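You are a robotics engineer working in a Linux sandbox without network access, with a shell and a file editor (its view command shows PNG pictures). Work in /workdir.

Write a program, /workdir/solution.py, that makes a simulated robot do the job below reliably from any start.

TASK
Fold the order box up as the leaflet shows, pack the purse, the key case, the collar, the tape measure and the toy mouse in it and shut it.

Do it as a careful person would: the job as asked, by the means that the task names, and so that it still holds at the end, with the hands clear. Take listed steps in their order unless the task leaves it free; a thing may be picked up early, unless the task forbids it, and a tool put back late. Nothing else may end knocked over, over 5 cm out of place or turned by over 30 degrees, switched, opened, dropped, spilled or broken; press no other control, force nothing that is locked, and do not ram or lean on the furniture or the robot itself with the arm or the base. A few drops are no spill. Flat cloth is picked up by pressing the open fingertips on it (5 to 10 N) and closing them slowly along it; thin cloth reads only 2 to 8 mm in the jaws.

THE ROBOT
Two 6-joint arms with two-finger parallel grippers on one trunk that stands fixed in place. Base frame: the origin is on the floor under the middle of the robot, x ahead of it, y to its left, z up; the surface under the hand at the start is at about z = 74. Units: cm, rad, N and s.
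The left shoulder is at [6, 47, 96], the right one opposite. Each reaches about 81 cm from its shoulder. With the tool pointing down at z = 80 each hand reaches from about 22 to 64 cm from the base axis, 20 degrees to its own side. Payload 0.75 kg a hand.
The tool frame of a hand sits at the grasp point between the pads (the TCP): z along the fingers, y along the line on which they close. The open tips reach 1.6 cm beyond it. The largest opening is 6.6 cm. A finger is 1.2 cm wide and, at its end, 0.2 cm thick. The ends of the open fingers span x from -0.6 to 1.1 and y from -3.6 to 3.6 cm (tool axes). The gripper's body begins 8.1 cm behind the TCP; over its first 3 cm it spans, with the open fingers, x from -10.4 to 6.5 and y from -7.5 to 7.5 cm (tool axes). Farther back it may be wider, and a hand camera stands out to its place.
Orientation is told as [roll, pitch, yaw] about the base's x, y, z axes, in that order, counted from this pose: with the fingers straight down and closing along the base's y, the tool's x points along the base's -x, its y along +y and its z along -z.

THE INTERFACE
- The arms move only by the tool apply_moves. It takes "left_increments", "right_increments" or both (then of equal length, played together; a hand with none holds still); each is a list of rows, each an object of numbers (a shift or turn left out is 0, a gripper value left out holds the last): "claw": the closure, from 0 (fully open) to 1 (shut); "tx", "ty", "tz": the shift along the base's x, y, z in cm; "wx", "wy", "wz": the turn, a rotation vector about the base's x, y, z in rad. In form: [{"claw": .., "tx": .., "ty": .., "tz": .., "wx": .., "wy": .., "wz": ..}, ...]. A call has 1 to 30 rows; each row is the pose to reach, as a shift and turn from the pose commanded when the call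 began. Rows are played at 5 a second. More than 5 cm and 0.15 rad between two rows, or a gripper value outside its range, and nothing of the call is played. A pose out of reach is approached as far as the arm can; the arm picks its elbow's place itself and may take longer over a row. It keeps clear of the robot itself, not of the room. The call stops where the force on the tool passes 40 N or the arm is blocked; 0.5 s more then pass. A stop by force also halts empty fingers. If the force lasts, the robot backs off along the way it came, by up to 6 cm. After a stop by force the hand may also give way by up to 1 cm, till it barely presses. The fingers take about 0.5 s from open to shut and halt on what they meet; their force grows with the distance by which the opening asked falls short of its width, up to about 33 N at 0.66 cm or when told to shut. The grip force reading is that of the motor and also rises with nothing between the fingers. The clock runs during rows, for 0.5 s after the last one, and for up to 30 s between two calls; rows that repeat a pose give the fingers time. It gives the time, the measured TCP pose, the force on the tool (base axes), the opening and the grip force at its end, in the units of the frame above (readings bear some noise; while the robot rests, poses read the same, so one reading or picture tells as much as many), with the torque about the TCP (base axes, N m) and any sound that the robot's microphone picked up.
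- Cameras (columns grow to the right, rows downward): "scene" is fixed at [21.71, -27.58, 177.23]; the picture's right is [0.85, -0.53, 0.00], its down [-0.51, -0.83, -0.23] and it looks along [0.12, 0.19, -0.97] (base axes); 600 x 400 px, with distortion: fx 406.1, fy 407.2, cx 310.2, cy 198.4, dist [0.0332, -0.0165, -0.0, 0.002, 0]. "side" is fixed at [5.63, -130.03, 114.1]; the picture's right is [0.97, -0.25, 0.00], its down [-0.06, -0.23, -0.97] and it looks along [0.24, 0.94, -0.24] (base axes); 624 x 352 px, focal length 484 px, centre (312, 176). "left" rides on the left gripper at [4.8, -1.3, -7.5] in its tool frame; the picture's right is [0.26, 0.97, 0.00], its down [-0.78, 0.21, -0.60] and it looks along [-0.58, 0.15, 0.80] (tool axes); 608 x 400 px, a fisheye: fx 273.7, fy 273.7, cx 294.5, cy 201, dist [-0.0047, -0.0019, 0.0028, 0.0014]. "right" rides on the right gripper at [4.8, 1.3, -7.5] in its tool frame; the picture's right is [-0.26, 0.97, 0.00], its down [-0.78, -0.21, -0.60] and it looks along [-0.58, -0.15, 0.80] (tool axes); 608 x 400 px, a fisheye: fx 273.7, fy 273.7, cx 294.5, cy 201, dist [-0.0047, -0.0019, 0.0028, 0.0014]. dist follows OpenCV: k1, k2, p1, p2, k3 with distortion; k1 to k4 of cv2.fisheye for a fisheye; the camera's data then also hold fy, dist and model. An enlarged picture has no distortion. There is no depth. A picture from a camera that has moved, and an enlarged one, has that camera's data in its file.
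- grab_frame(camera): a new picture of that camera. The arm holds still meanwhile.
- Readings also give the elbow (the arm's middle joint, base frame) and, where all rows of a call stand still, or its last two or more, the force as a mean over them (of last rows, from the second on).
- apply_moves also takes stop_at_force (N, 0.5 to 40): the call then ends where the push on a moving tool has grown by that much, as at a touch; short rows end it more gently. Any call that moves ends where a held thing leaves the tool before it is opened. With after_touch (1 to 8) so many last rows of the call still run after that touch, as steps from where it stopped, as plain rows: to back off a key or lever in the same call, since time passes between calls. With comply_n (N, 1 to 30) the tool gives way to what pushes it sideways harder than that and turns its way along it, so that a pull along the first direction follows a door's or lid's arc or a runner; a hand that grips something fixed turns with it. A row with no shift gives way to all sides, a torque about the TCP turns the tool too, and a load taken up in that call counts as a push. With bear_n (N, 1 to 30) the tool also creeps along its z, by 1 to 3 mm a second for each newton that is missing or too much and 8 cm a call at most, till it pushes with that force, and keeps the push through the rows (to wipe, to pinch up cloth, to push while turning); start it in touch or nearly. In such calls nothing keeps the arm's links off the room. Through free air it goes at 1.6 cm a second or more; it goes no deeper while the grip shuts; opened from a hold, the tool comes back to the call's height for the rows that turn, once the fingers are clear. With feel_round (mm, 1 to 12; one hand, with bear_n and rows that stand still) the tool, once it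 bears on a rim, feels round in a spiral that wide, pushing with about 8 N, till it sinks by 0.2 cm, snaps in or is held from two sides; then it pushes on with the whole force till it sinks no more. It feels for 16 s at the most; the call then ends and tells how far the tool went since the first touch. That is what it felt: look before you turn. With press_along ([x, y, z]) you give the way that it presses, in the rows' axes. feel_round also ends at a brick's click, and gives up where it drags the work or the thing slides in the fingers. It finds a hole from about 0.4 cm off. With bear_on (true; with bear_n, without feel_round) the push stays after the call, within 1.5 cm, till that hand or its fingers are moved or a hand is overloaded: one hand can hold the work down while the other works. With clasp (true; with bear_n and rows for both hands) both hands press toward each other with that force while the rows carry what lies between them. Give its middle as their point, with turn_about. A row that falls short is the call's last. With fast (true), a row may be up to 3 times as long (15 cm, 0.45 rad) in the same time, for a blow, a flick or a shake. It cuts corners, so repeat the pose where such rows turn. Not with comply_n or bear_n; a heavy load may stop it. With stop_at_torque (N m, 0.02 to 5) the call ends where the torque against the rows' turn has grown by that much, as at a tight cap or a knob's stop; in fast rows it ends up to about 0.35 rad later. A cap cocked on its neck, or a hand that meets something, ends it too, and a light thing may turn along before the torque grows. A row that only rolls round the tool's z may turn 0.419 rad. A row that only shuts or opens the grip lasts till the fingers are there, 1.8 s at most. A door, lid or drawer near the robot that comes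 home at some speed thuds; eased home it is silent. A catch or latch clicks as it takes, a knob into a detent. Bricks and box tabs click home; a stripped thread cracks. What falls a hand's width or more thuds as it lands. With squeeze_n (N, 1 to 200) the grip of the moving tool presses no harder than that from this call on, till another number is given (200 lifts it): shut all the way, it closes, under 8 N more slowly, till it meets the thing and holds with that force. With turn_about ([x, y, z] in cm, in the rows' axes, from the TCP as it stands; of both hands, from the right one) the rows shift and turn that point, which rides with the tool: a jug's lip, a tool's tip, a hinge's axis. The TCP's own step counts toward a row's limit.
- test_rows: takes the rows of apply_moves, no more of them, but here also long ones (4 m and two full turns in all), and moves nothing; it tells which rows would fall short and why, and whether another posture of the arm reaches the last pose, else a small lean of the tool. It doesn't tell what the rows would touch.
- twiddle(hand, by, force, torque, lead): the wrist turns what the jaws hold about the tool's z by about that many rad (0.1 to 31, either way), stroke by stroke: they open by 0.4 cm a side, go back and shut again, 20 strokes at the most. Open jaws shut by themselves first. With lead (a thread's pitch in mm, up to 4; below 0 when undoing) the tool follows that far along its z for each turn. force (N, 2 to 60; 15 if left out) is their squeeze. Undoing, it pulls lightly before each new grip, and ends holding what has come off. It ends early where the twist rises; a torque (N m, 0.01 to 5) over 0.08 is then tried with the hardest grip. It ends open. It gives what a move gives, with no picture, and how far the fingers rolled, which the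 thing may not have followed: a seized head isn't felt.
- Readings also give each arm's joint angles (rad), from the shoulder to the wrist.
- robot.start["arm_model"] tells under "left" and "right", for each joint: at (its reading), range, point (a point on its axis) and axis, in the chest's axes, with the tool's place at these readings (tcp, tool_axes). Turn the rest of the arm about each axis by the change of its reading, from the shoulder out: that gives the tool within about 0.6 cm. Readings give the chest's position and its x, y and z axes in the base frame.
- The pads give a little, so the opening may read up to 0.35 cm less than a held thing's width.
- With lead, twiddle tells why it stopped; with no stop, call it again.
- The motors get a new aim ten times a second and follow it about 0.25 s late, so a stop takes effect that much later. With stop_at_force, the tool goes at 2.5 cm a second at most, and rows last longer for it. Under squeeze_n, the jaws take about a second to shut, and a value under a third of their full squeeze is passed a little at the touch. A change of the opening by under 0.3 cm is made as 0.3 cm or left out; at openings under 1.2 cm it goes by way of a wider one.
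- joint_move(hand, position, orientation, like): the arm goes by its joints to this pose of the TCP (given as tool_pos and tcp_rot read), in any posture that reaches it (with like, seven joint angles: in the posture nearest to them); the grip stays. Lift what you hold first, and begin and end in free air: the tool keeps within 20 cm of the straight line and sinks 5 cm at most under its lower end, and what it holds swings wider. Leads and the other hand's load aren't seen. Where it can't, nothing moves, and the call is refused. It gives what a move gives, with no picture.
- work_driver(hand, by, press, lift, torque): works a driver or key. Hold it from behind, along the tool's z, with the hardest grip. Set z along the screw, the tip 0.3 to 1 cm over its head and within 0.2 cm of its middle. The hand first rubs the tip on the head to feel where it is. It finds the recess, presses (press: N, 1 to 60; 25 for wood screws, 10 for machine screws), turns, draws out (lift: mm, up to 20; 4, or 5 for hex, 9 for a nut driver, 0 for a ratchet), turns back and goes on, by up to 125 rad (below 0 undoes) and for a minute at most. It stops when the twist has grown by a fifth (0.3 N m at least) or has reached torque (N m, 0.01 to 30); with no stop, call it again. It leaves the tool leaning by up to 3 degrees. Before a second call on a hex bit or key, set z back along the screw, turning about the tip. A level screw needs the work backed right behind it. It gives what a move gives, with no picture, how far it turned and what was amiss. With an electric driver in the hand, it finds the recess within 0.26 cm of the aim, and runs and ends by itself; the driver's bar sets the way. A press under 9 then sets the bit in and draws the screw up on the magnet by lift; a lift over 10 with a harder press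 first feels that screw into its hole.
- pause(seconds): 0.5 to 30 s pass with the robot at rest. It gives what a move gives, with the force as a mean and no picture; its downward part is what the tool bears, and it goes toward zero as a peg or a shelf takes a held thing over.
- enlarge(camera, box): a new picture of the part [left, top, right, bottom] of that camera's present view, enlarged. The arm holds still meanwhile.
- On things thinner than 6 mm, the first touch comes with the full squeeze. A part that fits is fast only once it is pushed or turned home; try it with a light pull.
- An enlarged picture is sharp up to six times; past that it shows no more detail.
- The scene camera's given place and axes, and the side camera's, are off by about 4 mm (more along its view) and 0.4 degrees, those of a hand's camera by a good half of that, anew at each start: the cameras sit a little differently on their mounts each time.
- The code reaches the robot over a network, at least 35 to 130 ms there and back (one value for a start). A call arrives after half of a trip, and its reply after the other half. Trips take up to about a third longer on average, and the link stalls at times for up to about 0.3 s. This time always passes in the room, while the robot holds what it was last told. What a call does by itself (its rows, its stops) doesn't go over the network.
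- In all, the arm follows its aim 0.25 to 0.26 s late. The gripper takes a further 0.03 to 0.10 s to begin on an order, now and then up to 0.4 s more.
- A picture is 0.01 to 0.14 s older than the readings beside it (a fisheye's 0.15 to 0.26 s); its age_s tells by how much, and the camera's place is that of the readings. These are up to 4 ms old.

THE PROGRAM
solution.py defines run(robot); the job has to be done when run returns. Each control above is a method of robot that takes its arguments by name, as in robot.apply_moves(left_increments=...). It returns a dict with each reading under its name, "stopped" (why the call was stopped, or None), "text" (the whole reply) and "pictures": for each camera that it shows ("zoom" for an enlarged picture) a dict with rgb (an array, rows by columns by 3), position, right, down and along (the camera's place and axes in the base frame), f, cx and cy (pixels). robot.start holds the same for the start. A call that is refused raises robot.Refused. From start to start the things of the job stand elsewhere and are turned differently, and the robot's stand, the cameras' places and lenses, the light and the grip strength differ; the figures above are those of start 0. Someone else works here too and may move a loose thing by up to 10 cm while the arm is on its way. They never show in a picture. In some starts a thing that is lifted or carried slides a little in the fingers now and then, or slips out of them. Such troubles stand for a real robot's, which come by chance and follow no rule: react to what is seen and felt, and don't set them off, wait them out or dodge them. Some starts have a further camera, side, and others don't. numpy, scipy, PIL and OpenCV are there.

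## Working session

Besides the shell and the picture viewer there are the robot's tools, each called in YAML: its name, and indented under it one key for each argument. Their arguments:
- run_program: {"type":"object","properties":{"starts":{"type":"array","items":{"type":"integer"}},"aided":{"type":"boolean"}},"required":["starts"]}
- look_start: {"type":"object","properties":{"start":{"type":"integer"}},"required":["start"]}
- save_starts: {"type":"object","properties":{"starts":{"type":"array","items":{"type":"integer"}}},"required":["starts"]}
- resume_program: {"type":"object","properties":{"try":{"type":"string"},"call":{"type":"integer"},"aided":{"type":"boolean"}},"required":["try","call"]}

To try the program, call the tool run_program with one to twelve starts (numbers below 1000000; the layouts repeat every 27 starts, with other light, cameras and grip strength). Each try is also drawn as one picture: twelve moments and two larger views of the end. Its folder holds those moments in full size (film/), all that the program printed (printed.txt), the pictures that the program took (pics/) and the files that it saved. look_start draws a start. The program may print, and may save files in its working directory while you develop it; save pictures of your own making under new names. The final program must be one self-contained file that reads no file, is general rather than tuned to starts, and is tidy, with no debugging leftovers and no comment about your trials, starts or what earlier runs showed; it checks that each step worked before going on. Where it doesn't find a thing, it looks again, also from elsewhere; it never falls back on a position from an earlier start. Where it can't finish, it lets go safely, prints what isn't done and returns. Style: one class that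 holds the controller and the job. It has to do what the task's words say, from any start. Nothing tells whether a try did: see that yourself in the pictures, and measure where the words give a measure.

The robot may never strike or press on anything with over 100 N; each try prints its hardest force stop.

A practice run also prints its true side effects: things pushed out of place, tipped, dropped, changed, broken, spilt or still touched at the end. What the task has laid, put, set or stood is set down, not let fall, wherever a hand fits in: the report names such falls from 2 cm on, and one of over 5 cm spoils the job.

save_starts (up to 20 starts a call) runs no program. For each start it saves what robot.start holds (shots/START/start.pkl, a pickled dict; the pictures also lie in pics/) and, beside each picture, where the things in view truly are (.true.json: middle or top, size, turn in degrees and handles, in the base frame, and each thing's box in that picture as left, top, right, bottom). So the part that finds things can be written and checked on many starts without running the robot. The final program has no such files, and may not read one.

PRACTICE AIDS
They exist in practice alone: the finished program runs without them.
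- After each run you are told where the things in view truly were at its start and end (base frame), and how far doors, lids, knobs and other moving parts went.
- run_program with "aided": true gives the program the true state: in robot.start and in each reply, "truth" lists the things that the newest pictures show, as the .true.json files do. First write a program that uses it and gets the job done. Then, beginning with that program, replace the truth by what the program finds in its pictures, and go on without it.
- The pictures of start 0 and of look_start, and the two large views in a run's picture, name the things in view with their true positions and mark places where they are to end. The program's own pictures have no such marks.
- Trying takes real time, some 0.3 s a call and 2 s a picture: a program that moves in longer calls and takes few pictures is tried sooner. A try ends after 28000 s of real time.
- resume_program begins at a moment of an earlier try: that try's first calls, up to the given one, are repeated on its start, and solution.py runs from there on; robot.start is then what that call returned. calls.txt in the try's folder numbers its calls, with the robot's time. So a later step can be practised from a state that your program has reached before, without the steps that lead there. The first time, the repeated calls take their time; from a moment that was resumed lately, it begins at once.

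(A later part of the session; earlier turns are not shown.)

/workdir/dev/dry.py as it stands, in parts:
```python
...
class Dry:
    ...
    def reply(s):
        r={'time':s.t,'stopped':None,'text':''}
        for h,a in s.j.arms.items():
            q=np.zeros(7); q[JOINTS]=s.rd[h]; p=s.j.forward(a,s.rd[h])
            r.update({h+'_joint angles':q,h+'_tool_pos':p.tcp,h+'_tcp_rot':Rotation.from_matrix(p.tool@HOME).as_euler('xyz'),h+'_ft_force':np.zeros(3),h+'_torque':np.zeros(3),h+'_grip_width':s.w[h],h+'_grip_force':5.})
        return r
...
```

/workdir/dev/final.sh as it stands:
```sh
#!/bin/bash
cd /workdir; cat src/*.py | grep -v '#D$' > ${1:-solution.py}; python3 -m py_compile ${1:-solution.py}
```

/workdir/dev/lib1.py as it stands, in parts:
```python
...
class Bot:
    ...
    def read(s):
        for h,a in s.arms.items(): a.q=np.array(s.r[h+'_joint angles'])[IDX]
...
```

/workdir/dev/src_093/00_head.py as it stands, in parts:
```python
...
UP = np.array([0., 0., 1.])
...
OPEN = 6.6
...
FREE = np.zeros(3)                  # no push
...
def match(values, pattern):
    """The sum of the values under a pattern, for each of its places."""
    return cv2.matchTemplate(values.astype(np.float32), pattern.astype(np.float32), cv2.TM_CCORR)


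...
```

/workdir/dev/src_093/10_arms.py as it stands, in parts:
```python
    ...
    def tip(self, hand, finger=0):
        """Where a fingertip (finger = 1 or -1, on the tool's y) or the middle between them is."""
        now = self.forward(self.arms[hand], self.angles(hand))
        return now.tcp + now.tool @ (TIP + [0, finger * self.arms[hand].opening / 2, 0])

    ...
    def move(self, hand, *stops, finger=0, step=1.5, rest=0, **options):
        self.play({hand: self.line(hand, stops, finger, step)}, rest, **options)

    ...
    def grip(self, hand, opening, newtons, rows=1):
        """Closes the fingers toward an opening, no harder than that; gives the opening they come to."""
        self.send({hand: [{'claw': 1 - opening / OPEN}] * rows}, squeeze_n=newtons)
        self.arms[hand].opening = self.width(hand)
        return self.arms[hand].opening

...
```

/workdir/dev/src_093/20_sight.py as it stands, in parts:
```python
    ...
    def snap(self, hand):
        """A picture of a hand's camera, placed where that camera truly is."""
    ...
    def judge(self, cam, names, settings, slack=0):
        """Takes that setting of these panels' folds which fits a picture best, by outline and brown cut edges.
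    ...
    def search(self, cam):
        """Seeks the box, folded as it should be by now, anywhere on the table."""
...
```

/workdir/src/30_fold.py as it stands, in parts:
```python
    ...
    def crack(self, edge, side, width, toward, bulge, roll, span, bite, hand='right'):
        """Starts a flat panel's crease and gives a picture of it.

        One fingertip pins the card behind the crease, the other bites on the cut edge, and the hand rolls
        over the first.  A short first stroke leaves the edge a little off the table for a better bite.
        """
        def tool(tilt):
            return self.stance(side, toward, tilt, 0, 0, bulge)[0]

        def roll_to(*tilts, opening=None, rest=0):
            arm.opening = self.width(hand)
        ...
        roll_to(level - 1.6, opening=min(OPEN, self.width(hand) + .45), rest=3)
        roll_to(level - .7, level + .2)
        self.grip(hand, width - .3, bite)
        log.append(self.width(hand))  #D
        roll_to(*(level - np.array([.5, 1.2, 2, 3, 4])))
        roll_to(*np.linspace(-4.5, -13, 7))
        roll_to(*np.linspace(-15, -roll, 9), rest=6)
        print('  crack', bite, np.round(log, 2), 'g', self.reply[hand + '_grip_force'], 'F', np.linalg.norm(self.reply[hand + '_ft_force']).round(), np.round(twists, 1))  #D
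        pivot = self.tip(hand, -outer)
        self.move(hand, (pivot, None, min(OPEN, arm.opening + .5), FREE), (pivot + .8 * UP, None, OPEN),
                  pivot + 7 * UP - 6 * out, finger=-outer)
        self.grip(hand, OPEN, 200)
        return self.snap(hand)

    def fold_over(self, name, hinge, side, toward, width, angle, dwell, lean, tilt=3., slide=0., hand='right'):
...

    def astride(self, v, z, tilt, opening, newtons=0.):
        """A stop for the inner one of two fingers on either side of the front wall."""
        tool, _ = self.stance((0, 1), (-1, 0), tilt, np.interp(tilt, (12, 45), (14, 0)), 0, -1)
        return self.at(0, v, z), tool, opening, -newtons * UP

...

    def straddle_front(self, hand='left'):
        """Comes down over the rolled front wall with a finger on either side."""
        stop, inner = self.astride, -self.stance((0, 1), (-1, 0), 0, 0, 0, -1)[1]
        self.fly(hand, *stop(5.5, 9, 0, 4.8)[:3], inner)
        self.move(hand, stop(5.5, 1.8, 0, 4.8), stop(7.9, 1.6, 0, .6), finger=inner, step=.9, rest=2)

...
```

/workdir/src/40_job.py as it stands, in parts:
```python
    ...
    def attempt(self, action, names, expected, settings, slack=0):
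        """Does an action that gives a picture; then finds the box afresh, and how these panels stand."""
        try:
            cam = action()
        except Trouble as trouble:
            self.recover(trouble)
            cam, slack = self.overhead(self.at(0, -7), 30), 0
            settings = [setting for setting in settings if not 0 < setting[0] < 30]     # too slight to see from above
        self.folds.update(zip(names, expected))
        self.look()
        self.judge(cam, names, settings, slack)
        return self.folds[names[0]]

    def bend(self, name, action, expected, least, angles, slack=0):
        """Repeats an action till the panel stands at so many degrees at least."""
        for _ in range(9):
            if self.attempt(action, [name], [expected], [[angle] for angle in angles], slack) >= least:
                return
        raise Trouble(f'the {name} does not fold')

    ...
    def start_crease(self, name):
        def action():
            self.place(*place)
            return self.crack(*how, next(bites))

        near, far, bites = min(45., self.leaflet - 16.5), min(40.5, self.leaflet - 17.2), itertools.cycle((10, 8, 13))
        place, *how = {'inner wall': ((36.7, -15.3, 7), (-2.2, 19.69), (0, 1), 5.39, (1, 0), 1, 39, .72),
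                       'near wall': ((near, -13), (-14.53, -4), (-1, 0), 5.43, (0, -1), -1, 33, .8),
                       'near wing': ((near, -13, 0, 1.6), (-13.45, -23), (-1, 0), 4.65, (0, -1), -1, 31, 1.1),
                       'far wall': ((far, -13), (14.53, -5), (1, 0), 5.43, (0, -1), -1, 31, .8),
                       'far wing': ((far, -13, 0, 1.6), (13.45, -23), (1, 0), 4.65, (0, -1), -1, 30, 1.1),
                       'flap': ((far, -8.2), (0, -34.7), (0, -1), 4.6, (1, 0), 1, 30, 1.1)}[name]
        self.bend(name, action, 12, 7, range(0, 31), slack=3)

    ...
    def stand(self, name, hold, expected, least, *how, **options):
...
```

View /workdir/dev/v.png

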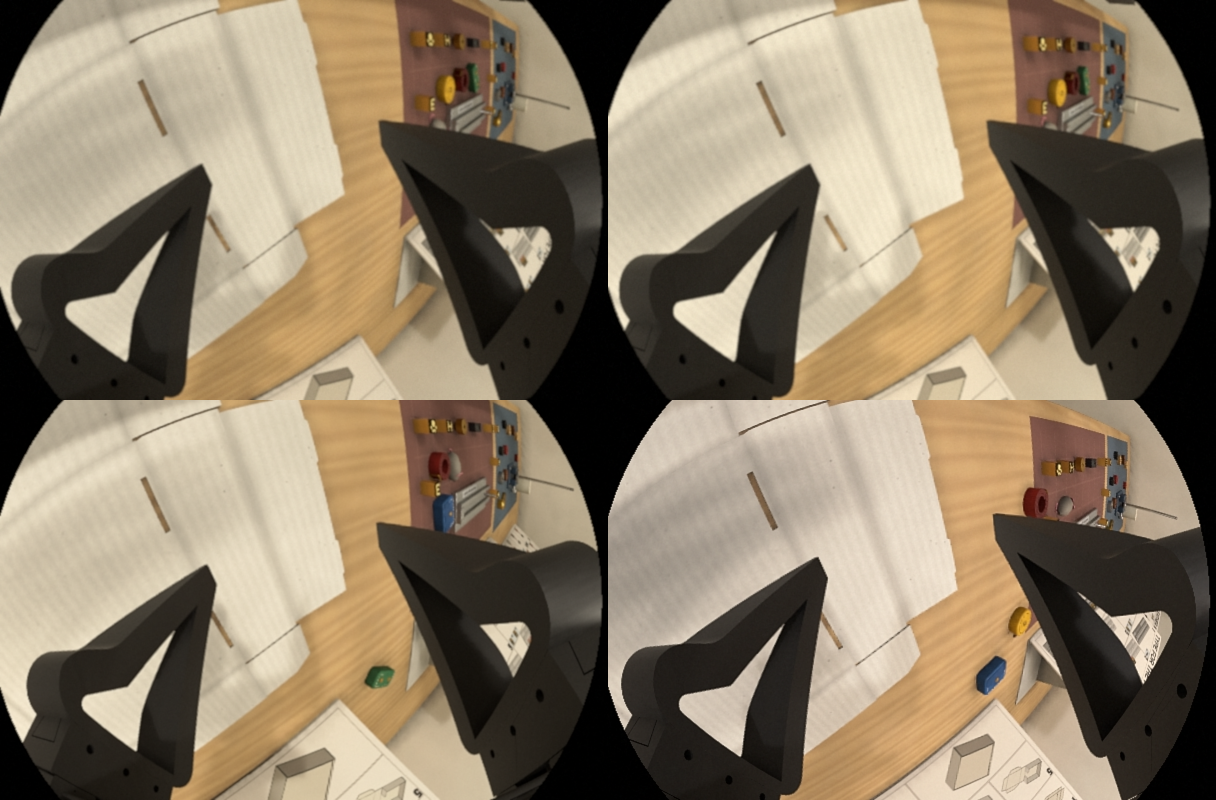

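```bash
cd /workdir; python3 - <<'E'
import glob,re,collections
R=collections.defaultdict(list)
for f in sorted(glob.glob('runs/08[7-9]*/log.txt')+glob.glob('runs/09*/log.txt')):
    c=None
    for l in open(f):
        if l.startswith('  crack'): c=l
        m=re.match(r'JUDGE \d+ (.*) est \[(\S+)\] true \[(\S+)\]',l)
        if m and c:
            g=float(re.search(r' g (\S+)',c)[1]); w=float(re.search(r'(\S+)\s*\] g',c)[1])
            if m[3]!='None': R[m[1]].append((g,float(m[3]),int(m[2]),w))
            c=None
for k,v in R.items():
    print(k,len(v))
    print('  g>1.2 : true',sorted(round(x[1]) for x in v if x[0]>1.2),'est min',sorted(x[2] for x in v if x[0]>1.2)[:5])
    print('  g<=1.2: (true,est)',sorted((round(x[1]),x[2]) for x in v if x[0]<=1.2))
E
```

```text
inner wall 42
  g>1.2 : true [10, 11, 11, 11, 11, 11, 11, 11, 11, 11, 11, 12, 12, 12, 12, 12, 12, 12, 12, 12, 12, 12, 12, 12, 12, 12, 12, 12, 12, 12, 12, 12, 14] est min [6, 6, 7, 7, 8]
  g<=1.2: (true,est) [(0, 1), (1, 0), (1, 0), (1, 0), (1, 2), (1, 3), (4, 0), (11, 2), (17, 7)]
near wall 43
  g>1.2 : true [13, 13, 13, 14, 14, 14, 14, 14, 14, 14, 14, 14, 14, 14, 14, 14, 14, 14, 14, 14, 14, 14, 14, 14, 14, 14, 14, 14, 14, 15, 15, 15, 15, 16] est min [9, 10, 10, 10, 11]
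  g<=1.2: (true,est) [(0, 0), (0, 0), (0, 0), (0, 0), (0, 0), (0, 0), (0, 1), (1, 1), (14, 14)]
near wing 36
  g>1.2 : true [12, 12, 13, 13, 13, 13, 13, 13, 13, 13, 13, 13, 13, 13, 13, 13, 14, 14, 14, 14, 14, 14, 14, 14, 14, 14, 14, 15, 15, 15, 15, 16] est min [8, 10, 11, 11, 11]
  g<=1.2: (true,est) [(0, 1), (1, 1), (1, 2), (12, 11)]
far wall 52
  g>1.2 : true [12, 12, 12, 12, 12, 12, 12, 12, 12, 12, 12, 13, 13, 13, 13, 13, 14, 14, 15, 15, 15, 16, 17, 17, 20] est min [9, 9, 9, 9, 10]
  g<=1.2: (true,est) [(0, 0), (0, 0), (0, 0), (0, 0), (0, 0), (0, 0), (1, 0), (2, 0), (3, 1), (3, 3), (3, 4), (4, 3), (5, 3), (5, 7), (6, 4), (6, 5), (8, 5), (9, 2), (10, 9), (11, 7), (11, 10), (11, 11), (12, 10), (12, 11), (13, 12), (15, 11), (18, 16)]
far wing 47
  g>1.2 : true [12, 12, 12, 16, 18, 18, 19] est min [11, 13, 17, 17, 19]
  g<=1.2: (true,est) [(0, 0), (0, 0), (0, 0), (0, 0), (0, 0), (0, 0), (1, 0), (2, 5), (4, 3), (4, 5), (5, 5), (5, 6), (7, 3), (7, 7), (8, 8), (9, 9), (9, 11), (10, 8), (10, 8), (10, 10), (10, 11), (10, 11), (11, 8), (11, 10), (11, 10), (11, 11), (11, 11), (12, 11), (12, 13), (12, 14), (12, 15), (13, 9), (13, 10), (13, 12), (13, 13), (13, 15), (14, 12), (14, 17), (15, 12), (15, 15)]
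flap 43
  g>1.2 : true [12, 12, 12, 12, 12, 12, 12, 12, 12, 12, 12, 13, 14, 14, 14, 14, 14, 14, 14, 14, 14, 14, 15, 15, 15, 15, 15, 16, 16, 16, 16, 16, 16] est min [10, 10, 11, 11, 12]
  g<=1.2: (true,est) [(0, 1), (0, 1), (0, 1), (0, 2), (0, 2), (0, 4), (0, 4), (1, 2), (1, 4), (1, 6)]
```

```bash
cd /workdir; python3 - <<'E'
import glob,re,collections
R=collections.defaultdict(list)
for f in sorted(glob.glob('runs/08[0-9]*/log.txt')+glob.glob('runs/09*/log.txt')):
    c=None
    for l in open(f):
        if l.startswith('  crack'): c=l
        m=re.match(r'JUDGE \d+ (.*) est \[(\S+)\] true \[(\S+)\]',l)
        if m and c and re.search(r' g (\S+)',c):
            g=float(re.search(r' g (\S+)',c)[1]); w=float(re.search(r'(\S+)\s*\] g',c)[1])
            if m[3]!='None': R[m[1]].append((g,float(m[3]),int(m[2]),w))
            c=None
for k,v in R.items():
    print(k,len(v),'fail g',sorted(x[0] for x in v if x[1]<7)[-6:],'ok g',sorted(x[0] for x in v if x[1]>=7)[:14])
print([(x[0],x[3],x[1]) for x in R['inner wall'] if x[0]<2.5])
E
```

```text
inner wall 53 fail g [0.0, 0.0, 0.0, 0.1, 0.1, 0.1] ok g [0.0, 0.1, 0.1, 0.1, 0.2, 1.1, 1.6, 1.9, 2.0, 3.1, 3.1, 3.2, 3.3, 3.4]
near wall 54 fail g [0.0, 0.0, 0.1, 0.1, 0.1, 0.2] ok g [1.2, 1.4, 1.9, 2.4, 2.5, 2.6, 2.8, 3.0, 3.0, 3.1, 3.3, 3.3, 3.3, 3.5]
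near wing 56 fail g [0.1, 0.1, 0.1, 0.1, 0.1, 0.2] ok g [0.0, 0.3, 1.5, 1.7, 2.3, 3.1, 3.3, 3.5, 3.6, 4.3, 4.7, 4.8, 5.2, 5.2]
far wall 61 fail g [0.1, 0.1, 0.1, 0.1, 0.1, 0.1] ok g [0.0, 0.0, 0.1, 0.1, 0.1, 0.1, 0.1, 0.1, 0.1, 0.2, 1.1, 1.4, 1.5, 1.6]
far wing 65 fail g [0.1, 0.1, 0.1, 0.1, 0.1, 0.2] ok g [0.0, 0.0, 0.0, 0.0, 0.0, 0.0, 0.0, 0.0, 0.0, 0.0, 0.0, 0.0, 0.0, 0.0]
flap 54 fail g [0.0, 0.0, 0.0, 0.1, 0.1, 0.1] ok g [0.0, 2.7, 2.9, 3.4, 3.6, 3.6, 3.8, 4.1, 4.1, 4.5, 4.8, 5.6, 5.9, 6.0]
[(1.1, 5.12, 12.0), (1.6, 5.26, 11.0), (0.1, 5.11, 12.1), (0.2, 5.06, 11.1), (0.1, 5.12, 12.0), (0.1, 4.95, 1.3), (0.1, 5.03, 10.9), (0.0, 5.03, 16.8), (0.0, 4.91, 4.0), (0.0, 4.93, 0.7), (0.0, 4.93, 0.8), (0.1, 4.9, 0.7), (0.1, 4.95, 1.3), (0.0, 4.91, -0.2), (2.0, 5.23, 11.4), (1.9, 5.16, 12.1)]
```

```bash
cd /workdir; python3 - <<'E'
import re
new=open('src/30_fold.py').read(); old=open('dev/src_093/30_fold.py').read()
def part(s): 
    a=s.index('    def astride('); b=s.index('    def straddle_front('); return s[a:b]
new=new.replace(part(new),part(old))
new=new.replace('''        """Starts a flat panel's crease and gives a picture of it.
''','''        """Starts a flat panel's crease; gives a picture of it, unless the fingers have felt its edge to the end.
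''')
new=new.replace('''        pivot = self.tip(hand, -outer)
        self.move(hand, (pivot, None, min(OPEN, arm.opening + .5), FREE), (pivot + .8 * UP, None, OPEN),
                  pivot + 7 * UP - 6 * out, finger=-outer)
        self.grip(hand, OPEN, 200)
        return self.snap(hand)
''','''        pivot, held = self.tip(hand, -outer), self.reply[hand + '_grip_force'] > 1
        self.move(hand, (pivot, None, min(OPEN, arm.opening + .5), FREE), (pivot + .8 * UP, None, OPEN),
                  pivot + 7 * UP - 6 * out, finger=-outer)
        self.grip(hand, OPEN, 200)
        return None if held else self.snap(hand)
''')
open('src/30_fold.py','w').write(new)
s=open('src/40_job.py').read()
s=s.replace('''        """Does an action that gives a picture; then finds the box afresh, and how these panels stand."""''',
'''        """Does an action; then finds the box afresh, and from the action's picture how these panels stand."""''')
s=s.replace('''        self.judge(cam, names, settings, slack)
        return self.folds[names[0]]''','''        if cam:
            self.judge(cam, names, settings, slack)
        return self.folds[names[0]]''')
s=s.replace("self.bend(name, action, 12, 7, range(0, 31), slack=3)","self.bend(name, action, 13, 5 if name == 'inner wall' else 7, range(0, 31), slack=3)")
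open('src/40_job.py','w').write(s)
E
diff -r src dev/src_093; cat src/25_goods.py
```

```text
diff -r src/30_fold.py dev/src_093/30_fold.py
37,42c37,38
<         level = dict.fromkeys(HANDS, .3)
<         for _ in range(2):      # a fingertip that sinks below its aim has not yet met the card
<             self.play({hand: self.line(hand, [(self.at(*spots[hand], level[hand]), None, None, -9 * UP)], step=.4)
<                        for hand in HANDS})
<             level = {hand: min(level[hand], self.tip(hand)[2] - self.table) for hand in HANDS}
<             print('  level', np.array(list(level.values())), end='')  #D
---
>         self.play({hand: self.line(hand, [(self.at(*spots[hand], .3), None, None, -9 * UP)], step=.4)
>                    for hand in HANDS})
47c43
<         self.play({hand: [self.line(hand, [(self.at(*spots[hand], level[hand], box), None, None, push[hand])])[-1]
---
>         self.play({hand: [self.line(hand, [(self.at(*spots[hand], .3, box), None, None, push[hand])], step=99)[-1]
80c76
<         """Starts a flat panel's crease; gives a picture of it, unless the fingers have felt its edge to the end.
---
>         """Starts a flat panel's crease and gives a picture of it.
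125c121
<         pivot, held = self.tip(hand, -outer), self.reply[hand + '_grip_force'] > 1
---
>         pivot = self.tip(hand, -outer)
129c125
<         return None if held else self.snap(hand)
---
>         return self.snap(hand)
diff -r src/40_job.py dev/src_093/40_job.py
4c4
<         """Does an action; then finds the box afresh, and from the action's picture how these panels stand."""
---
>         """Does an action that gives a picture; then finds the box afresh, and how these panels stand."""
9,10c9
<             cam, slack = self.overhead(self.at(0, -7), 30), 0
<             settings = [setting for setting in settings if not 0 < setting[0] < 30]     # too slight to see from above
---
>             cam = self.overhead(self.at(0, -7), 30)
13,14c12
<         if cam:
<             self.judge(cam, names, settings, slack)
---
>         self.judge(cam, names, settings, slack)
68c66
<         self.bend(name, action, 13, 5 if name == 'inner wall' else 7, range(0, 31), slack=3)
---
>         self.bend(name, action, 12, 7, range(0, 31), slack=3)
    # ---------------------------------------------------------------- the goods

    def off_box(self):
        """How far each point of the plan is from the box."""
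        mask = self.silhouette([(corners[:, 1::-1] - [-75, 10]) * 2 for corners in self.panels()], plan(2).shape)
        return ndimage.distance_transform_edt(1 - mask) / 2

    def map_table(self):
        """Notes how high things stand about the table, and finds the goods; the hands are parked."""
        cam, grid = self.overhead(), plan(2)
        self.balance(cam)
        tint, light = self.tints(cam, grid)
        share = np.clip((tint - WOOD) @ (MAT - WOOD) / ((MAT - WOOD) ** 2).sum(), 0, 1)
        foreign = np.linalg.norm(tint - WOOD - share[..., None] * (MAT - WOOD), axis=-1) > .12
        spotted = contrast(tint, light, 11) > .09
        bare = self.off_box() > 1.3
        bulky = ndimage.binary_opening(foreign & bare, np.ones((12, 12)))
        behind = ndimage.median_filter(foreign, 7) & bare & (grid[..., 0] > 52)
        leaflets = ndimage.binary_opening(behind, np.ones((17, 5)))
        self.heights = np.maximum(4.2 * bulky, np.minimum(27, np.maximum.accumulate(leaflets, 0).cumsum(0)))
        self.heights[grid[..., 0] < 18] = 12
        self.leaflet = grid[leaflets & (np.abs(grid[..., 1] + 17) < 25), 0].min(initial=99)
        self.find(*GOODS)
        for x, y, _ in self.goods.values():
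            bare &= np.linalg.norm(grid - [x, y], axis=-1) > 3.8
        small = ndimage.binary_opening((foreign | spotted) & bare, np.ones((2, 2)))
        self.heights = np.maximum(self.heights, 2.5 * small)

    @staticmethod
    def read_plan(values, points):
        return ndimage.map_coordinates(values, np.moveaxis((points[..., :2] - [10, -75]) * 2, -1, 0),
                                       order=1, mode='nearest')

    def relief(self, name):
        """The heights over the plan of all but this good."""
        grid, heights = plan(2), self.heights.copy()
        for other, (x, y, yaw) in self.goods.items():
            if other != name:
                heights = np.maximum(heights, 2 * (self.outside(other, grid - [x, y], yaw) < .1))
        if self.standing:
            u, v, _ = np.moveaxis(self.local(np.insert(grid, 2, 0, -1)), -1, 0)
            walls = np.abs(np.maximum(np.abs(u) - 9.1, np.abs(v) - 8.2)) < .3
            lid = (np.abs(u) < 9.4) & (-30 < v) & (v < -8.4)
            heights = np.maximum(heights, np.where(lid, -.7 * v - 2, 5.6 * walls))
        return heights

    @staticmethod
    def outside(name, offsets, yaw):
        """How far these offsets from a good's middle lie outside its outline."""
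        good, offsets = GOODS[name], offsets + 1e-6
        share = np.linalg.norm(offsets @ turn(yaw * UP)[:2, :2] / good.size * 2, ord=good.squareness, axis=-1)
        return np.linalg.norm(offsets, axis=-1) * (1 - 1 / share)

    def spot(self, cam, name, middle, reach):
        """Seeks a good by colour and outline in a picture, that far round a point of the plan; True if it was found."""
        def directions(values):
            """The slope's angle, doubled, and its square."""
            dx, dy = np.gradient(values, 1 / scale, axis=(0, 1))
            xx, yy, xy = ((one * other).sum(-1, keepdims=True) for one, other in ((dx, dx), (dy, dy), (dx, dy)))
            return np.dstack([xx - yy, 2 * xy]), xx + yy

        good, scale = GOODS[name], 4 if reach > 15 else 8
        grid = plan(scale, np.subtract(middle, reach + 4), np.add(middle, reach + 4))
        tint, light = self.tints(cam, grid, 1.)
        alike = (np.clip(3.5 * (1 - np.linalg.norm(tint - good.colour, axis=-1) / good.spread), 0, 1)
                 * (good.light[0] < light) * (light < good.light[1]))
        edges, strength = directions(cv2.GaussianBlur(np.dstack([tint, .3 * np.log(light)]), (0, 0), .1 * scale))
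        edges /= np.maximum(strength, .01)
        ears = np.clip((tint - [.11, -.1]) / .07, 0, 1).prod(-1) * (light > .5) * (name == 'toy mouse')
        ears -= ndimage.grey_opening(ears, int(1.3 * scale))
        offsets, best = plan(scale, (-4, -4), (4.01, 4.01)), (.46, None)
        for yaw in np.radians(np.arange(0, 180 if good.size[0] > good.size[1] else 1, 24 / scale)):
            off = self.outside(name, offsets, yaw)
            inside, rim = (off < 0) & (off > (-.9 if name == 'collar' else -9)), np.abs(off[..., None]) < .15
            outline = np.divide(*directions(off[..., None]), where=rim, out=np.zeros_like(offsets))
            score = match(np.maximum(alike, ears), inside / inside.sum()) * match(edges, outline / rim.sum())
            if name == 'toy mouse' and reach > 5:       # its pink ears tell it from shadows and other grey things
                score -= np.maximum(0, .3 - 2 * match(ears, inside) / scale ** 2)
            if score.max() > best[0]:
                row, column = np.unravel_index(score.argmax(), score.shape)
                best = score.max(), np.r_[grid[row + 4 * scale, column + 4 * scale], yaw]
        self.score = best[0]  #D
        if best[1] is not None:
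            self.goods[name] = best[1]
        return best[1] is not None

    def find(self, *names):
        """Finds goods anywhere on the table: from above, and failing that with the left hand's camera."""
        def pictures():
            for x, y, radius in ((34, 12, 20), (58, 12, 20), (46, -10, 22), (46, 32, 22), (46, 0, 45)):
                yield self.overhead(np.array([x, y, self.table]), radius)
            for x, y in ((58, 18), (44, 8), (36, 22), (48, 34), (48, -2), (34, -5)):
                point = np.array([x, y, self.table + 15])
                self.fly('left', point, self.leaning('left', point, 25), OPEN, rest=2)
                yield self.snap('left')

        for cam in pictures():
            names = [name for name in names if not self.spot(cam, name, (47, 5), 36)]
            if not names:
                return
        raise Trouble(f'the {" and the ".join(names)} is not to be seen')

    def approach(self, hands, name, point, closings, height=.9, like=None):
        """The best way for a hand to be round a good at a point: clear of other things and within reach.

        closings are (direction, the good's width that way, cost); like is a lean to keep near to.
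        """
        heights, ways = ndimage.maximum_filter(self.relief(name), 3), []
        leans, tilts = (0, 8, -8, 16, -16, 23, -23, 29, -29, 34, -34, 39, -39, -44), (0, 7, -7, 14, -14)
        for (yaw, width, cost), lean, tilt, flip in itertools.product(closings, leans, tilts, (0, np.pi)):
            tool = turn((yaw + flip - np.pi / 2) * UP) @ turn([np.radians(tilt), 0, 0])
            tool = tool @ turn([0, np.radians(lean), 0]) @ HOME
            opening = min(OPEN, width + (2 if like is None else 1))
            low = .3 + .6 * abs(tool[2, 0]) + width / 2 * abs(tool[2, 1])
            tip = np.r_[point[:2], self.table + height] + tool[:, 2] * (.9 - low) / -tool[2, 2]
            hull = tip + (np.r_[FINGERS + np.sign(FINGERS) * [0, opening / 2, 0], BODY] - TIP) @ tool.T
            room = self.read_plan(heights, hull)
            clash = np.max(np.where(room > .5, room + .6, 0) + self.table - hull[:, 2], initial=0)
            clash += np.max(self.table + 2.2 - hull[len(FINGERS):, 2], initial=0)
            cost += abs(lean) + 3 * abs(tilt) + 25 * clash + (0 if like is None else 1.2 * abs(lean - like))
            for hand in hands:
                swing = np.linalg.norm(rotvec(tool @ self.arms[hand].goal[1].T))
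                ways.append(SimpleNamespace(hand=hand, tip=tip, tool=tool, yaw=yaw, width=width, opening=opening,
                                            lean=lean, cost=cost + 2 * swing + 40 * (hand == 'right')))
        for way in sorted(ways, key=lambda way: way.cost):
            if self.reaches(way.hand, way.tip, way.tool):
                return way
        raise Trouble(f'no hand reaches the {name} at {np.round(point[:2])}')

    def grasp(self, name):
        """The best way to take a good as it lies."""
        place, (length, width) = self.goods[name], GOODS[name].size
        across = place[2] + np.pi / 2
        closings = {'purse': [(across, width, 0), (place[2], length, 8)],
                    'key case': [(across, width, 0), (place[2], length, 45)],
                    'toy mouse': [(across + off, width + 2 * off ** 2, 250 * off ** 2)
                                  for off in (0, .2, -.2, .45, -.45)]}
        all_round = [(yaw, width, 0) for yaw in np.arange(12) * np.pi / 12]
        return self.approach(HANDS, name, place, closings.get(name, all_round))

    def pick(self, name):
        """Takes hold of a good, looking at it once more from close above; gives the way it is held."""
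        was, way = self.goods[name], self.grasp(name)
        self.fly(way.hand, way.tip - 8.5 * way.tool[:, 2], way.tool, OPEN, rest=2)
        cam = self.snap(way.hand)
        seen = self.spot(cam, name, was[:2], 5)
        shift, swing = np.r_[self.goods[name][:2] - was[:2], 0], np.sin(self.goods[name][2] - was[2])
        steep = np.linalg.norm(cam.position[:2] - was[:2]) < .55 * (cam.position[2] - self.table)
        print('  pick', name, way.hand, 'lean', way.lean, 'w', round(way.width, 1), 'shift', shift[:2], round(swing * 57), 'score', round(self.score, 2), 'steep' * int(steep))  #D
        if not seen or np.linalg.norm(shift) > (1 if steep else 1.8) or abs(swing) > (.3 if steep else .5):
            raise Trouble(f'the {name} has moved')
        way.tip = way.tip + shift * steep       # a slanting view is less exact than that from overhead
        self.move(way.hand, (way.tip - 3 * way.tool[:, 2], None, way.opening), step=2)
        self.move(way.hand, way.tip, step=.8, rest=1)
        self.watch(name, way, 'down')  #D
        way.width, expected = self.grip(way.hand, 0, 8 if name == 'toy mouse' else 14, 2), way.width
        print('  width', way.width)  #D
        if not GOODS[name].size[1] - .7 < way.width < expected + .8:
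            raise Trouble(f'the {name} is not in the fingers')
        return way

    def set_down(self, name, held, point, closings):
        """Carries a held good to a point, no higher than need be, and sets it down."""
        hand, heights = held.hand, ndimage.maximum_filter(self.relief(name), 17)
        way = self.approach([hand], name, point, [(yaw, held.width, 0) for yaw in closings], like=held.lean)
        track, tools, *_ = map(np.array, zip(*self.flight(hand, way.tip, way.tool, step=1)))
        tilts = np.linalg.norm((tools @ held.tool[2])[:, :2], axis=1)       # of the good, along the track
        lift = (np.max(np.clip(self.read_plan(heights, track), 2, 6.5) + 2.8 * tilts) + 1.1) * UP
        way.tip = way.tip + (.05 + tilts[-1]) * UP
        print('  put', name, np.round(point[:2], 1), 'lean', way.lean, 'lift', lift[2].round(1))  #D
        self.carrying = True
        self.move(hand, held.tip + lift, step=1.2)
        self.play({hand: self.flight(hand, way.tip + lift, way.tool, step=2.5)})
        self.move(hand, way.tip + 1.2 * UP, step=1.5)
        self.move(hand, (way.tip, None, None, -1.5 * UP), step=.5, rest=1)
        self.carrying = False
        self.goods[name][:2] = point[:2]
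        self.grip(hand, min(OPEN, held.width + 1.1), 200, 2)
        self.move(hand, (way.tip - 3 * way.tool[:, 2], None, None, FREE), way.tip - 6 * way.tool[:, 2],
                  (way.tip - 9 * way.tool[:, 2], None, OPEN))

    def free_spot(self, name, hand):
        """A clear place for a good: beside the work, or, for the right hand, where the left one can take it over."""
        grid = plan(2)
        x, y = np.moveaxis(grid, -1, 0)
        room = ndimage.distance_transform_edt(self.relief(name) < .5) / 2
        far = {side: np.linalg.norm(grid - arm.point[1, :2], axis=-1) for side, arm in self.arms.items()}
        cost = (20 * np.maximum(0, GOODS[name].size[0] / 2 + 1.3 - room) + 1.5 * np.maximum(0, 5.5 - room)
                + .2 * np.linalg.norm(grid - [46, 18], axis=-1) + .5 * np.maximum(0, far[hand] - 58)
                + np.maximum(0, 11 - ndimage.distance_transform_edt(self.heights < 5) / 2))
        if hand == 'left':
            cost += 30 * (self.off_box() < 3.5) + 5 * np.maximum(0, np.interp(x, *WORK) + 2.5 - y)
        else:
            cost += (30 if self.standing else 3) * (self.off_box() < 3.5) + 2 * np.maximum(0, far['left'] - 57)
        cost[(far[hand] > 64) | (far[hand] < 30) | (x < 31)] = np.inf
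        return grid[np.unravel_index(cost.argmin(), cost.shape)]

    def lies_right(self, name, in_box):
        """Looks for a good; True if it lies in the box, or else clear of the folding and handy to the left hand."""
        self.park(*HANDS)
        if in_box:
            self.look()
        was = self.goods[name][:2]
        if not self.spot(self.overhead(np.r_[was, self.table], 13), name, was, 10):
            self.find(name)
            self.park(*HANDS)
        x, y, yaw = self.goods[name]
        print('  see', name, self.goods[name][:2] - was, round(self.score, 2))  #D
        if not in_box:
            clear = y > np.interp(x, *WORK) and self.read_plan(self.off_box(), np.array([[x, y]])) > 2.6
            return clear and self.grasp(name).hand == 'left'
        rim = plan(4, (-3, -3), (3, 3))
        u, v, _ = self.local(np.insert(rim[self.outside(name, rim, yaw) < 0] + [x, y], 2, 0, -1)).T
        return np.abs(u).max() < 8.2 and -8.2 < v.min() and v.max() < 7.2

    def bring(self, name, into_box):
        """Sees to it that a good lies in the box, or else out of the way of the folding."""
        fallen = False
        for _ in range(10):
            if self.lies_right(name, into_box) and not fallen:
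                return
            fallen = False
            try:
                held = self.pick(name)
                if into_box and held.hand == 'left' and held.width < 5.2:
                    across = self.box[2] + (0 if name == 'toy mouse' else np.pi / 2)
                    self.set_down(name, held, self.at(*GOODS[name].slot), [across])
                else:
                    self.set_down(name, held, self.free_spot(name, held.hand), np.radians(range(0, 180, 20)))
            except Trouble as trouble:
                fallen = self.carrying
                self.recover(trouble)
        raise Trouble(f'the {name} is not {"in the box" if into_box else "out of the way"}')
```

```bash
cd /workdir; dev/final.sh; awk 'length>120' solution.py | wc -l; grep -c '#D' solution.py; wc -l solution.py; python3 -m pyflakes solution.py 2>&1 | head; ls runs | head -5; ls runs/001*/pics | head -20
```

```text
0
0
1514 solution.py
python3.13: No module named pyflakes
003_start25
004_start25
005_start25
006_start25
006_start4ls: cannot access 'runs/001*/pics': No such file or directory
```

run_program:
  starts: [116,117,108,109,110,112,114,119,120,122,125,126]

```text
start 116: the program ran to its end; ended at 1421 s after 641 calls; force stops 0; side effects: none; picture: runs/100_start116/film.png
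truly, at the start (base frame, cm): order box middle [35.6, -26.8, 74.1], turned -149.0 degrees; purse middle [24.8, 12.1, 74.9], turned 122.0 degrees; order box inside top [35.6, -26.9, 74.2], turned -149.0 degrees; key case middle [36.4, 0.9, 74.9], turned 31.0 degrees; collar middle [25.7, 2.5, 74.8], turned -122.0 degrees; tape measure middle [50.7, 11.5, 74.8], turned 25.0 degrees; toy mouse middle [38.0, 12.0, 74.9], turned 65.0 degrees; order box left front ear middle [40.0, -11.2, 74.1], turned to -0.0 degrees (shut 90.0, open 0.0); order box front wall middle [29.9, -17.2, 74.1], turned to -0.0 degrees (shut 90.0, open 0.0); order box left side middle [45.7, -20.8, 74.1], turned to -0.0 degrees (shut 90.0, open 0.0); order box wall top middle [28.4, -14.7, 74.1], turned to -0.0 degrees (shut 90.0, open 0.0); order box inner wall middle [26.9, -12.2, 74.1], turned to -0.0 degrees (shut 90.0, open 0.0); brass e type middle [36.8, 20.0, 75.1], turned -90.0 degrees; brass paw type middle [28.8, 20.0, 75.1], turned -90.0 degrees; order box left back ear middle [51.4, -30.3, 74.1], turned to 0.0 degrees (shut 90.0, open 0.0); brass h type middle [28.8, 25.5, 75.1], turned -90.0 degrees
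truly, at the end (base frame, cm): order box middle [38.8, 4.9, 74.1], turned -180.0 degrees; purse middle [33.8, 1.1, 75.1], turned 91.0 degrees; order box inside top [38.8, 4.8, 74.2], turned -180.0 degrees; key case middle [42.9, 1.9, 75.1], turned -1.0 degrees; collar middle [34.1, 7.8, 75.0], turned -154.0 degrees; tape measure middle [43.2, 8.0, 75.0], turned -30.0 degrees; toy mouse middle [38.4, 5.6, 75.1], turned 91.0 degrees; end stop middle [28.8, 43.2, 74.7], turned -90.0 degrees; thumb nut middle [28.8, 34.0, 74.8], turned -90.0 degrees; type holder middle [42.8, 39.5, 76.0], turned -90.0 degrees; oil bottle middle [22.3, -73.3, 77.9], turned -90.0 degrees; brass h type middle [28.8, 25.5, 75.1], turned -90.0 degrees; brass paw type middle [28.8, 20.0, 75.1], turned -90.0 degrees; dubbin tin middle [22.3, -80.5, 75.4], turned -90.0 degrees; brass e type middle [36.8, 20.0, 75.1], turned -90.0 degrees; order box wall top middle [38.7, 13.2, 79.5], turned to 88.3 degrees (shut 90.0, open 0.0)
truly, parts that move: order box left front ear turns from 90 (shut) to 0 (open) degrees: -0 at the start, -31.5 to 152.5 on the way, 89.6 at the end; order box front wall turns from 90 (shut) to 0 (open) degrees: -0 at the start, -0.2 to 90.5 on the way, 89.5 at the end; order box left side turns from 90 (shut) to 0 (open) degrees: -0 at the start, -0 to 151 on the way, 89.8 at the end; order box wall top turns from 90 (shut) to 0 (open) degrees: -0 at the start, -0.1 to 98.8 on the way, 88.3 at the end; order box inner wall turns from 90 (shut) to 0 (open) degrees: -0 at the start, -0.2 to 102.9 on the way, 90.9 at the end; order box left back ear turns from 90 (shut) to 0 (open) degrees: 0 at the start, -31.4 to 153.5 on the way, 89.5 at the end; order box right front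 ear turns from 90 (shut) to 0 (open) degrees: -0 at the start, -26.7 to 155.7 on the way, 89.6 at the end; order box right back ear turns from 90 (shut) to 0 (open) degrees: 0 at the start, -26.7 to 154.1 on the way, 89.5 at the end
The box is folded, packed and shut.

start 117: the program ran to its end; ended at 1011 s after 447 calls; force stops 5, the hardest at 44 N; side effects: none; picture: runs/100_start117/film.png
truly, at the start (base frame, cm): order box middle [32.7, -17.1, 74.1], turned 160.0 degrees; purse middle [41.8, 8.5, 74.9], turned -178.0 degrees; order box inside top [32.7, -17.3, 74.2], turned 160.0 degrees; key case middle [43.4, 18.1, 74.9], turned 5.0 degrees; collar middle [25.2, 20.1, 74.8], turned -68.0 degrees; tape measure middle [57.0, 13.1, 74.8], turned -50.0 degrees; toy mouse middle [56.8, 0.8, 74.9], turned -140.0 degrees; order box front wall middle [36.5, -6.6, 74.1], turned to -0.0 degrees (shut 90.0, open 0.0); order box wall top middle [37.5, -3.9, 74.1], turned to -0.0 degrees (shut 90.0, open 0.0); order box inner wall middle [38.5, -1.2, 74.1], turned to -0.0 degrees (shut 90.0, open 0.0); order box right front ear middle [25.5, -2.7, 74.1], turned to -0.0 degrees (shut 90.0, open 0.0); order box right side middle [21.6, -13.1, 74.1], turned to -0.0 degrees (shut 90.0, open 0.0); order box left front ear middle [47.6, -10.7, 74.1], turned to -0.0 degrees (shut 90.0, open 0.0); order box left side middle [43.8, -21.2, 74.1], turned to -0.0 degrees (shut 90.0, open 0.0); order box back wall middle [28.9, -27.6, 74.1], turned to -0.0 degrees (shut 90.0, open 0.0); brass paw type middle [28.8, 30.0, 75.1], turned -90.0 degrees
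truly, at the end (base frame, cm): order box middle [42.1, -10.3, 74.1], turned 179.0 degrees; purse middle [51.1, 20.3, 74.9], turned -171.0 degrees; order box inside top [42.1, -10.4, 74.2], turned 179.0 degrees; key case middle [43.4, 18.1, 74.9], turned 5.0 degrees; collar middle [25.2, 20.1, 74.8], turned -68.0 degrees; tape measure middle [57.0, 13.1, 74.8], turned -50.0 degrees; toy mouse middle [40.7, 25.1, 74.9], turned -152.0 degrees; thumb nut middle [28.8, 44.0, 74.8], turned -90.0 degrees; oil bottle middle [22.3, -63.3, 77.9], turned -90.0 degrees; end stop middle [28.8, 53.2, 74.7], turned -90.0 degrees; brass h type middle [28.8, 35.5, 75.1], turned -90.0 degrees; brass paw type middle [28.8, 30.0, 75.1], turned -90.0 degrees; type holder middle [42.8, 49.5, 76.0], turned -90.0 degrees; order box lid flap middle [41.6, -42.6, 74.7], turned to 14.5 degrees (shut 90.0, open 0.0); dubbin tin middle [22.3, -70.5, 75.4], turned -90.0 degrees; brass e type middle [36.8, 30.0, 75.1], turned -90.0 degrees
truly, parts that move: order box front wall turns from 90 (shut) to 0 (open) degrees: -0 at the start, -0.2 to 90.7 on the way, 51.5 at the end; order box wall top turns from 90 (shut) to 0 (open) degrees: -0 at the start, -0.2 to 64.2 on the way, 34.9 at the end; order box inner wall turns from 90 (shut) to 0 (open) degrees: -0 at the start, -0 to 118.8 on the way, 69.1 at the end; order box right front ear turns from 90 (shut) to 0 (open) degrees: -0 at the start, -38.1 to 154.9 on the way, 88.8 at the end; order box right side turns from 90 (shut) to 0 (open) degrees: -0 at the start, -0 to 152.3 on the way, 91.2 at the end; order box left front ear turns from 90 (shut) to 0 (open) degrees: -0 at the start, -27.9 to 153.7 on the way, 88 at the end; order box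 left side turns from 90 (shut) to 0 (open) degrees: -0 at the start, -0 to 150.2 on the way, 90 at the end; order box back wall turns from 90 (shut) to 0 (open) degrees: -0 at the start, -0.4 to 0.3 on the way, 0 at the end
Trying again, as a move was stopped: stopped in row 16 (left hand): the force on the tool passed its limit at 40 N (the readings are from after the stop); the commanded pose is now the measured one.
Trying again, as a move was stopped: stopped in row 11 (left hand): the force on the tool passed its limit at 40 N (the readings are from after the stop); the commanded pose is now the measured one.
Trying again, as a move was stopped: stopped in row 12 (left hand): the force on the tool passed its limit at 40 N (the readings are from after the stop); the commanded pose is now the measured one.
Trying again, as a move was stopped: stopped in row 12 (left hand): the force on the tool passed its limit at 40 N (the readings are from after the stop); the commanded pose is now the measured one.
Stopped, as the front wall does not lock. Still to do: lock the front wall, fold the wings and the flap, raise the back, pack the goods, shut the lid.

start 108: the program ran to its end; ended at 1335 s after 600 calls; force stops 0; side effects: none; picture: runs/100_start108/film.png
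truly, at the start (base frame, cm): order box middle [34.2, -14.9, 74.1], turned 160.0 degrees; purse middle [45.5, 7.7, 74.9], turned -47.0 degrees; order box inside top [34.1, -15.1, 74.2], turned 160.0 degrees; key case middle [55.5, 11.6, 74.9], turned 132.0 degrees; collar middle [27.6, 8.1, 74.8], turned -20.0 degrees; tape measure middle [31.4, 16.1, 74.8], turned 159.0 degrees; toy mouse middle [38.3, 19.6, 74.9], turned -2.0 degrees; brass e type middle [36.8, 25.0, 75.1], turned -90.0 degrees; brass s type middle [44.8, 25.0, 75.1], turned -90.0 degrees; order box left side middle [45.2, -19.0, 74.1], turned to -0.0 degrees (shut 90.0, open 0.0); brass paw type middle [28.8, 25.0, 75.1], turned -90.0 degrees; order box front wall middle [38.0, -4.5, 74.1], turned to -0.0 degrees (shut 90.0, open 0.0); order box left front ear middle [49.1, -8.6, 74.1], turned to -0.0 degrees (shut 90.0, open 0.0); order box wall top middle [39.1, -1.7, 74.1], turned to -0.0 degrees (shut 90.0, open 0.0); order box back wall middle [30.3, -25.4, 74.1], turned to -0.0 degrees (shut 90.0, open 0.0); brass h type middle [28.8, 30.5, 75.1], turned -90.0 degrees
truly, at the end (base frame, cm): order box middle [39.0, 4.9, 74.1], turned -179.0 degrees; purse middle [34.2, 1.9, 75.1], turned 0.0 degrees; order box inside top [39.0, 4.8, 74.2], turned -179.0 degrees; key case middle [43.0, 1.9, 75.1], turned -179.0 degrees; collar middle [34.3, 7.9, 75.0], turned -8.0 degrees; tape measure middle [43.0, 8.1, 75.0], turned 169.0 degrees; toy mouse middle [38.8, 5.0, 75.1], turned -92.0 degrees; end stop middle [28.8, 48.2, 74.7], turned -90.0 degrees; thumb nut middle [28.8, 39.0, 74.8], turned -90.0 degrees; oil bottle middle [22.3, -68.3, 77.9], turned -90.0 degrees; brass h type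 middle [28.8, 30.5, 75.1], turned -90.0 degrees; type holder middle [42.8, 44.5, 76.0], turned -90.0 degrees; brass paw type middle [28.8, 25.0, 75.1], turned -90.0 degrees; dubbin tin middle [22.3, -75.5, 75.4], turned -90.0 degrees; brass e type middle [36.8, 25.0, 75.1], turned -90.0 degrees; brass s type middle [44.8, 25.0, 75.1], turned -90.0 degrees
truly, parts that move: order box left side turns from 90 (shut) to 0 (open) degrees: -0 at the start, -0 to 150.8 on the way, 90 at the end; order box front wall turns from 90 (shut) to 0 (open) degrees: -0 at the start, -0.2 to 90.5 on the way, 89.5 at the end; order box left front ear turns from 90 (shut) to 0 (open) degrees: -0 at the start, -30.5 to 153.6 on the way, 89.6 at the end; order box wall top turns from 90 (shut) to 0 (open) degrees: -0 at the start, -0.3 to 100.6 on the way, 87.6 at the end; order box back wall turns from 90 (shut) to 0 (open) degrees: -0 at the start, -0.2 to 90.5 on the way, 87.9 at the end; order box lid flap turns from 90 (shut) to 0 (open) degrees: 0 at the start, 0 to 118.1 on the way, 86 at the end; order box left lid wing turns from 90 (shut) to 0 (open) degrees: 0 at the start, 0 to 167 on the way, 97.5 at the end; order box lid turns from 90 (shut) to 0 (open) degrees: 0 at the start, -6.1 to 94 on the way, 94 at the end
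The box is folded, packed and shut.

start 109: the program ran to its end; ended at 1313 s after 593 calls; force stops 0; side effects: none; picture: runs/100_start109/film.png
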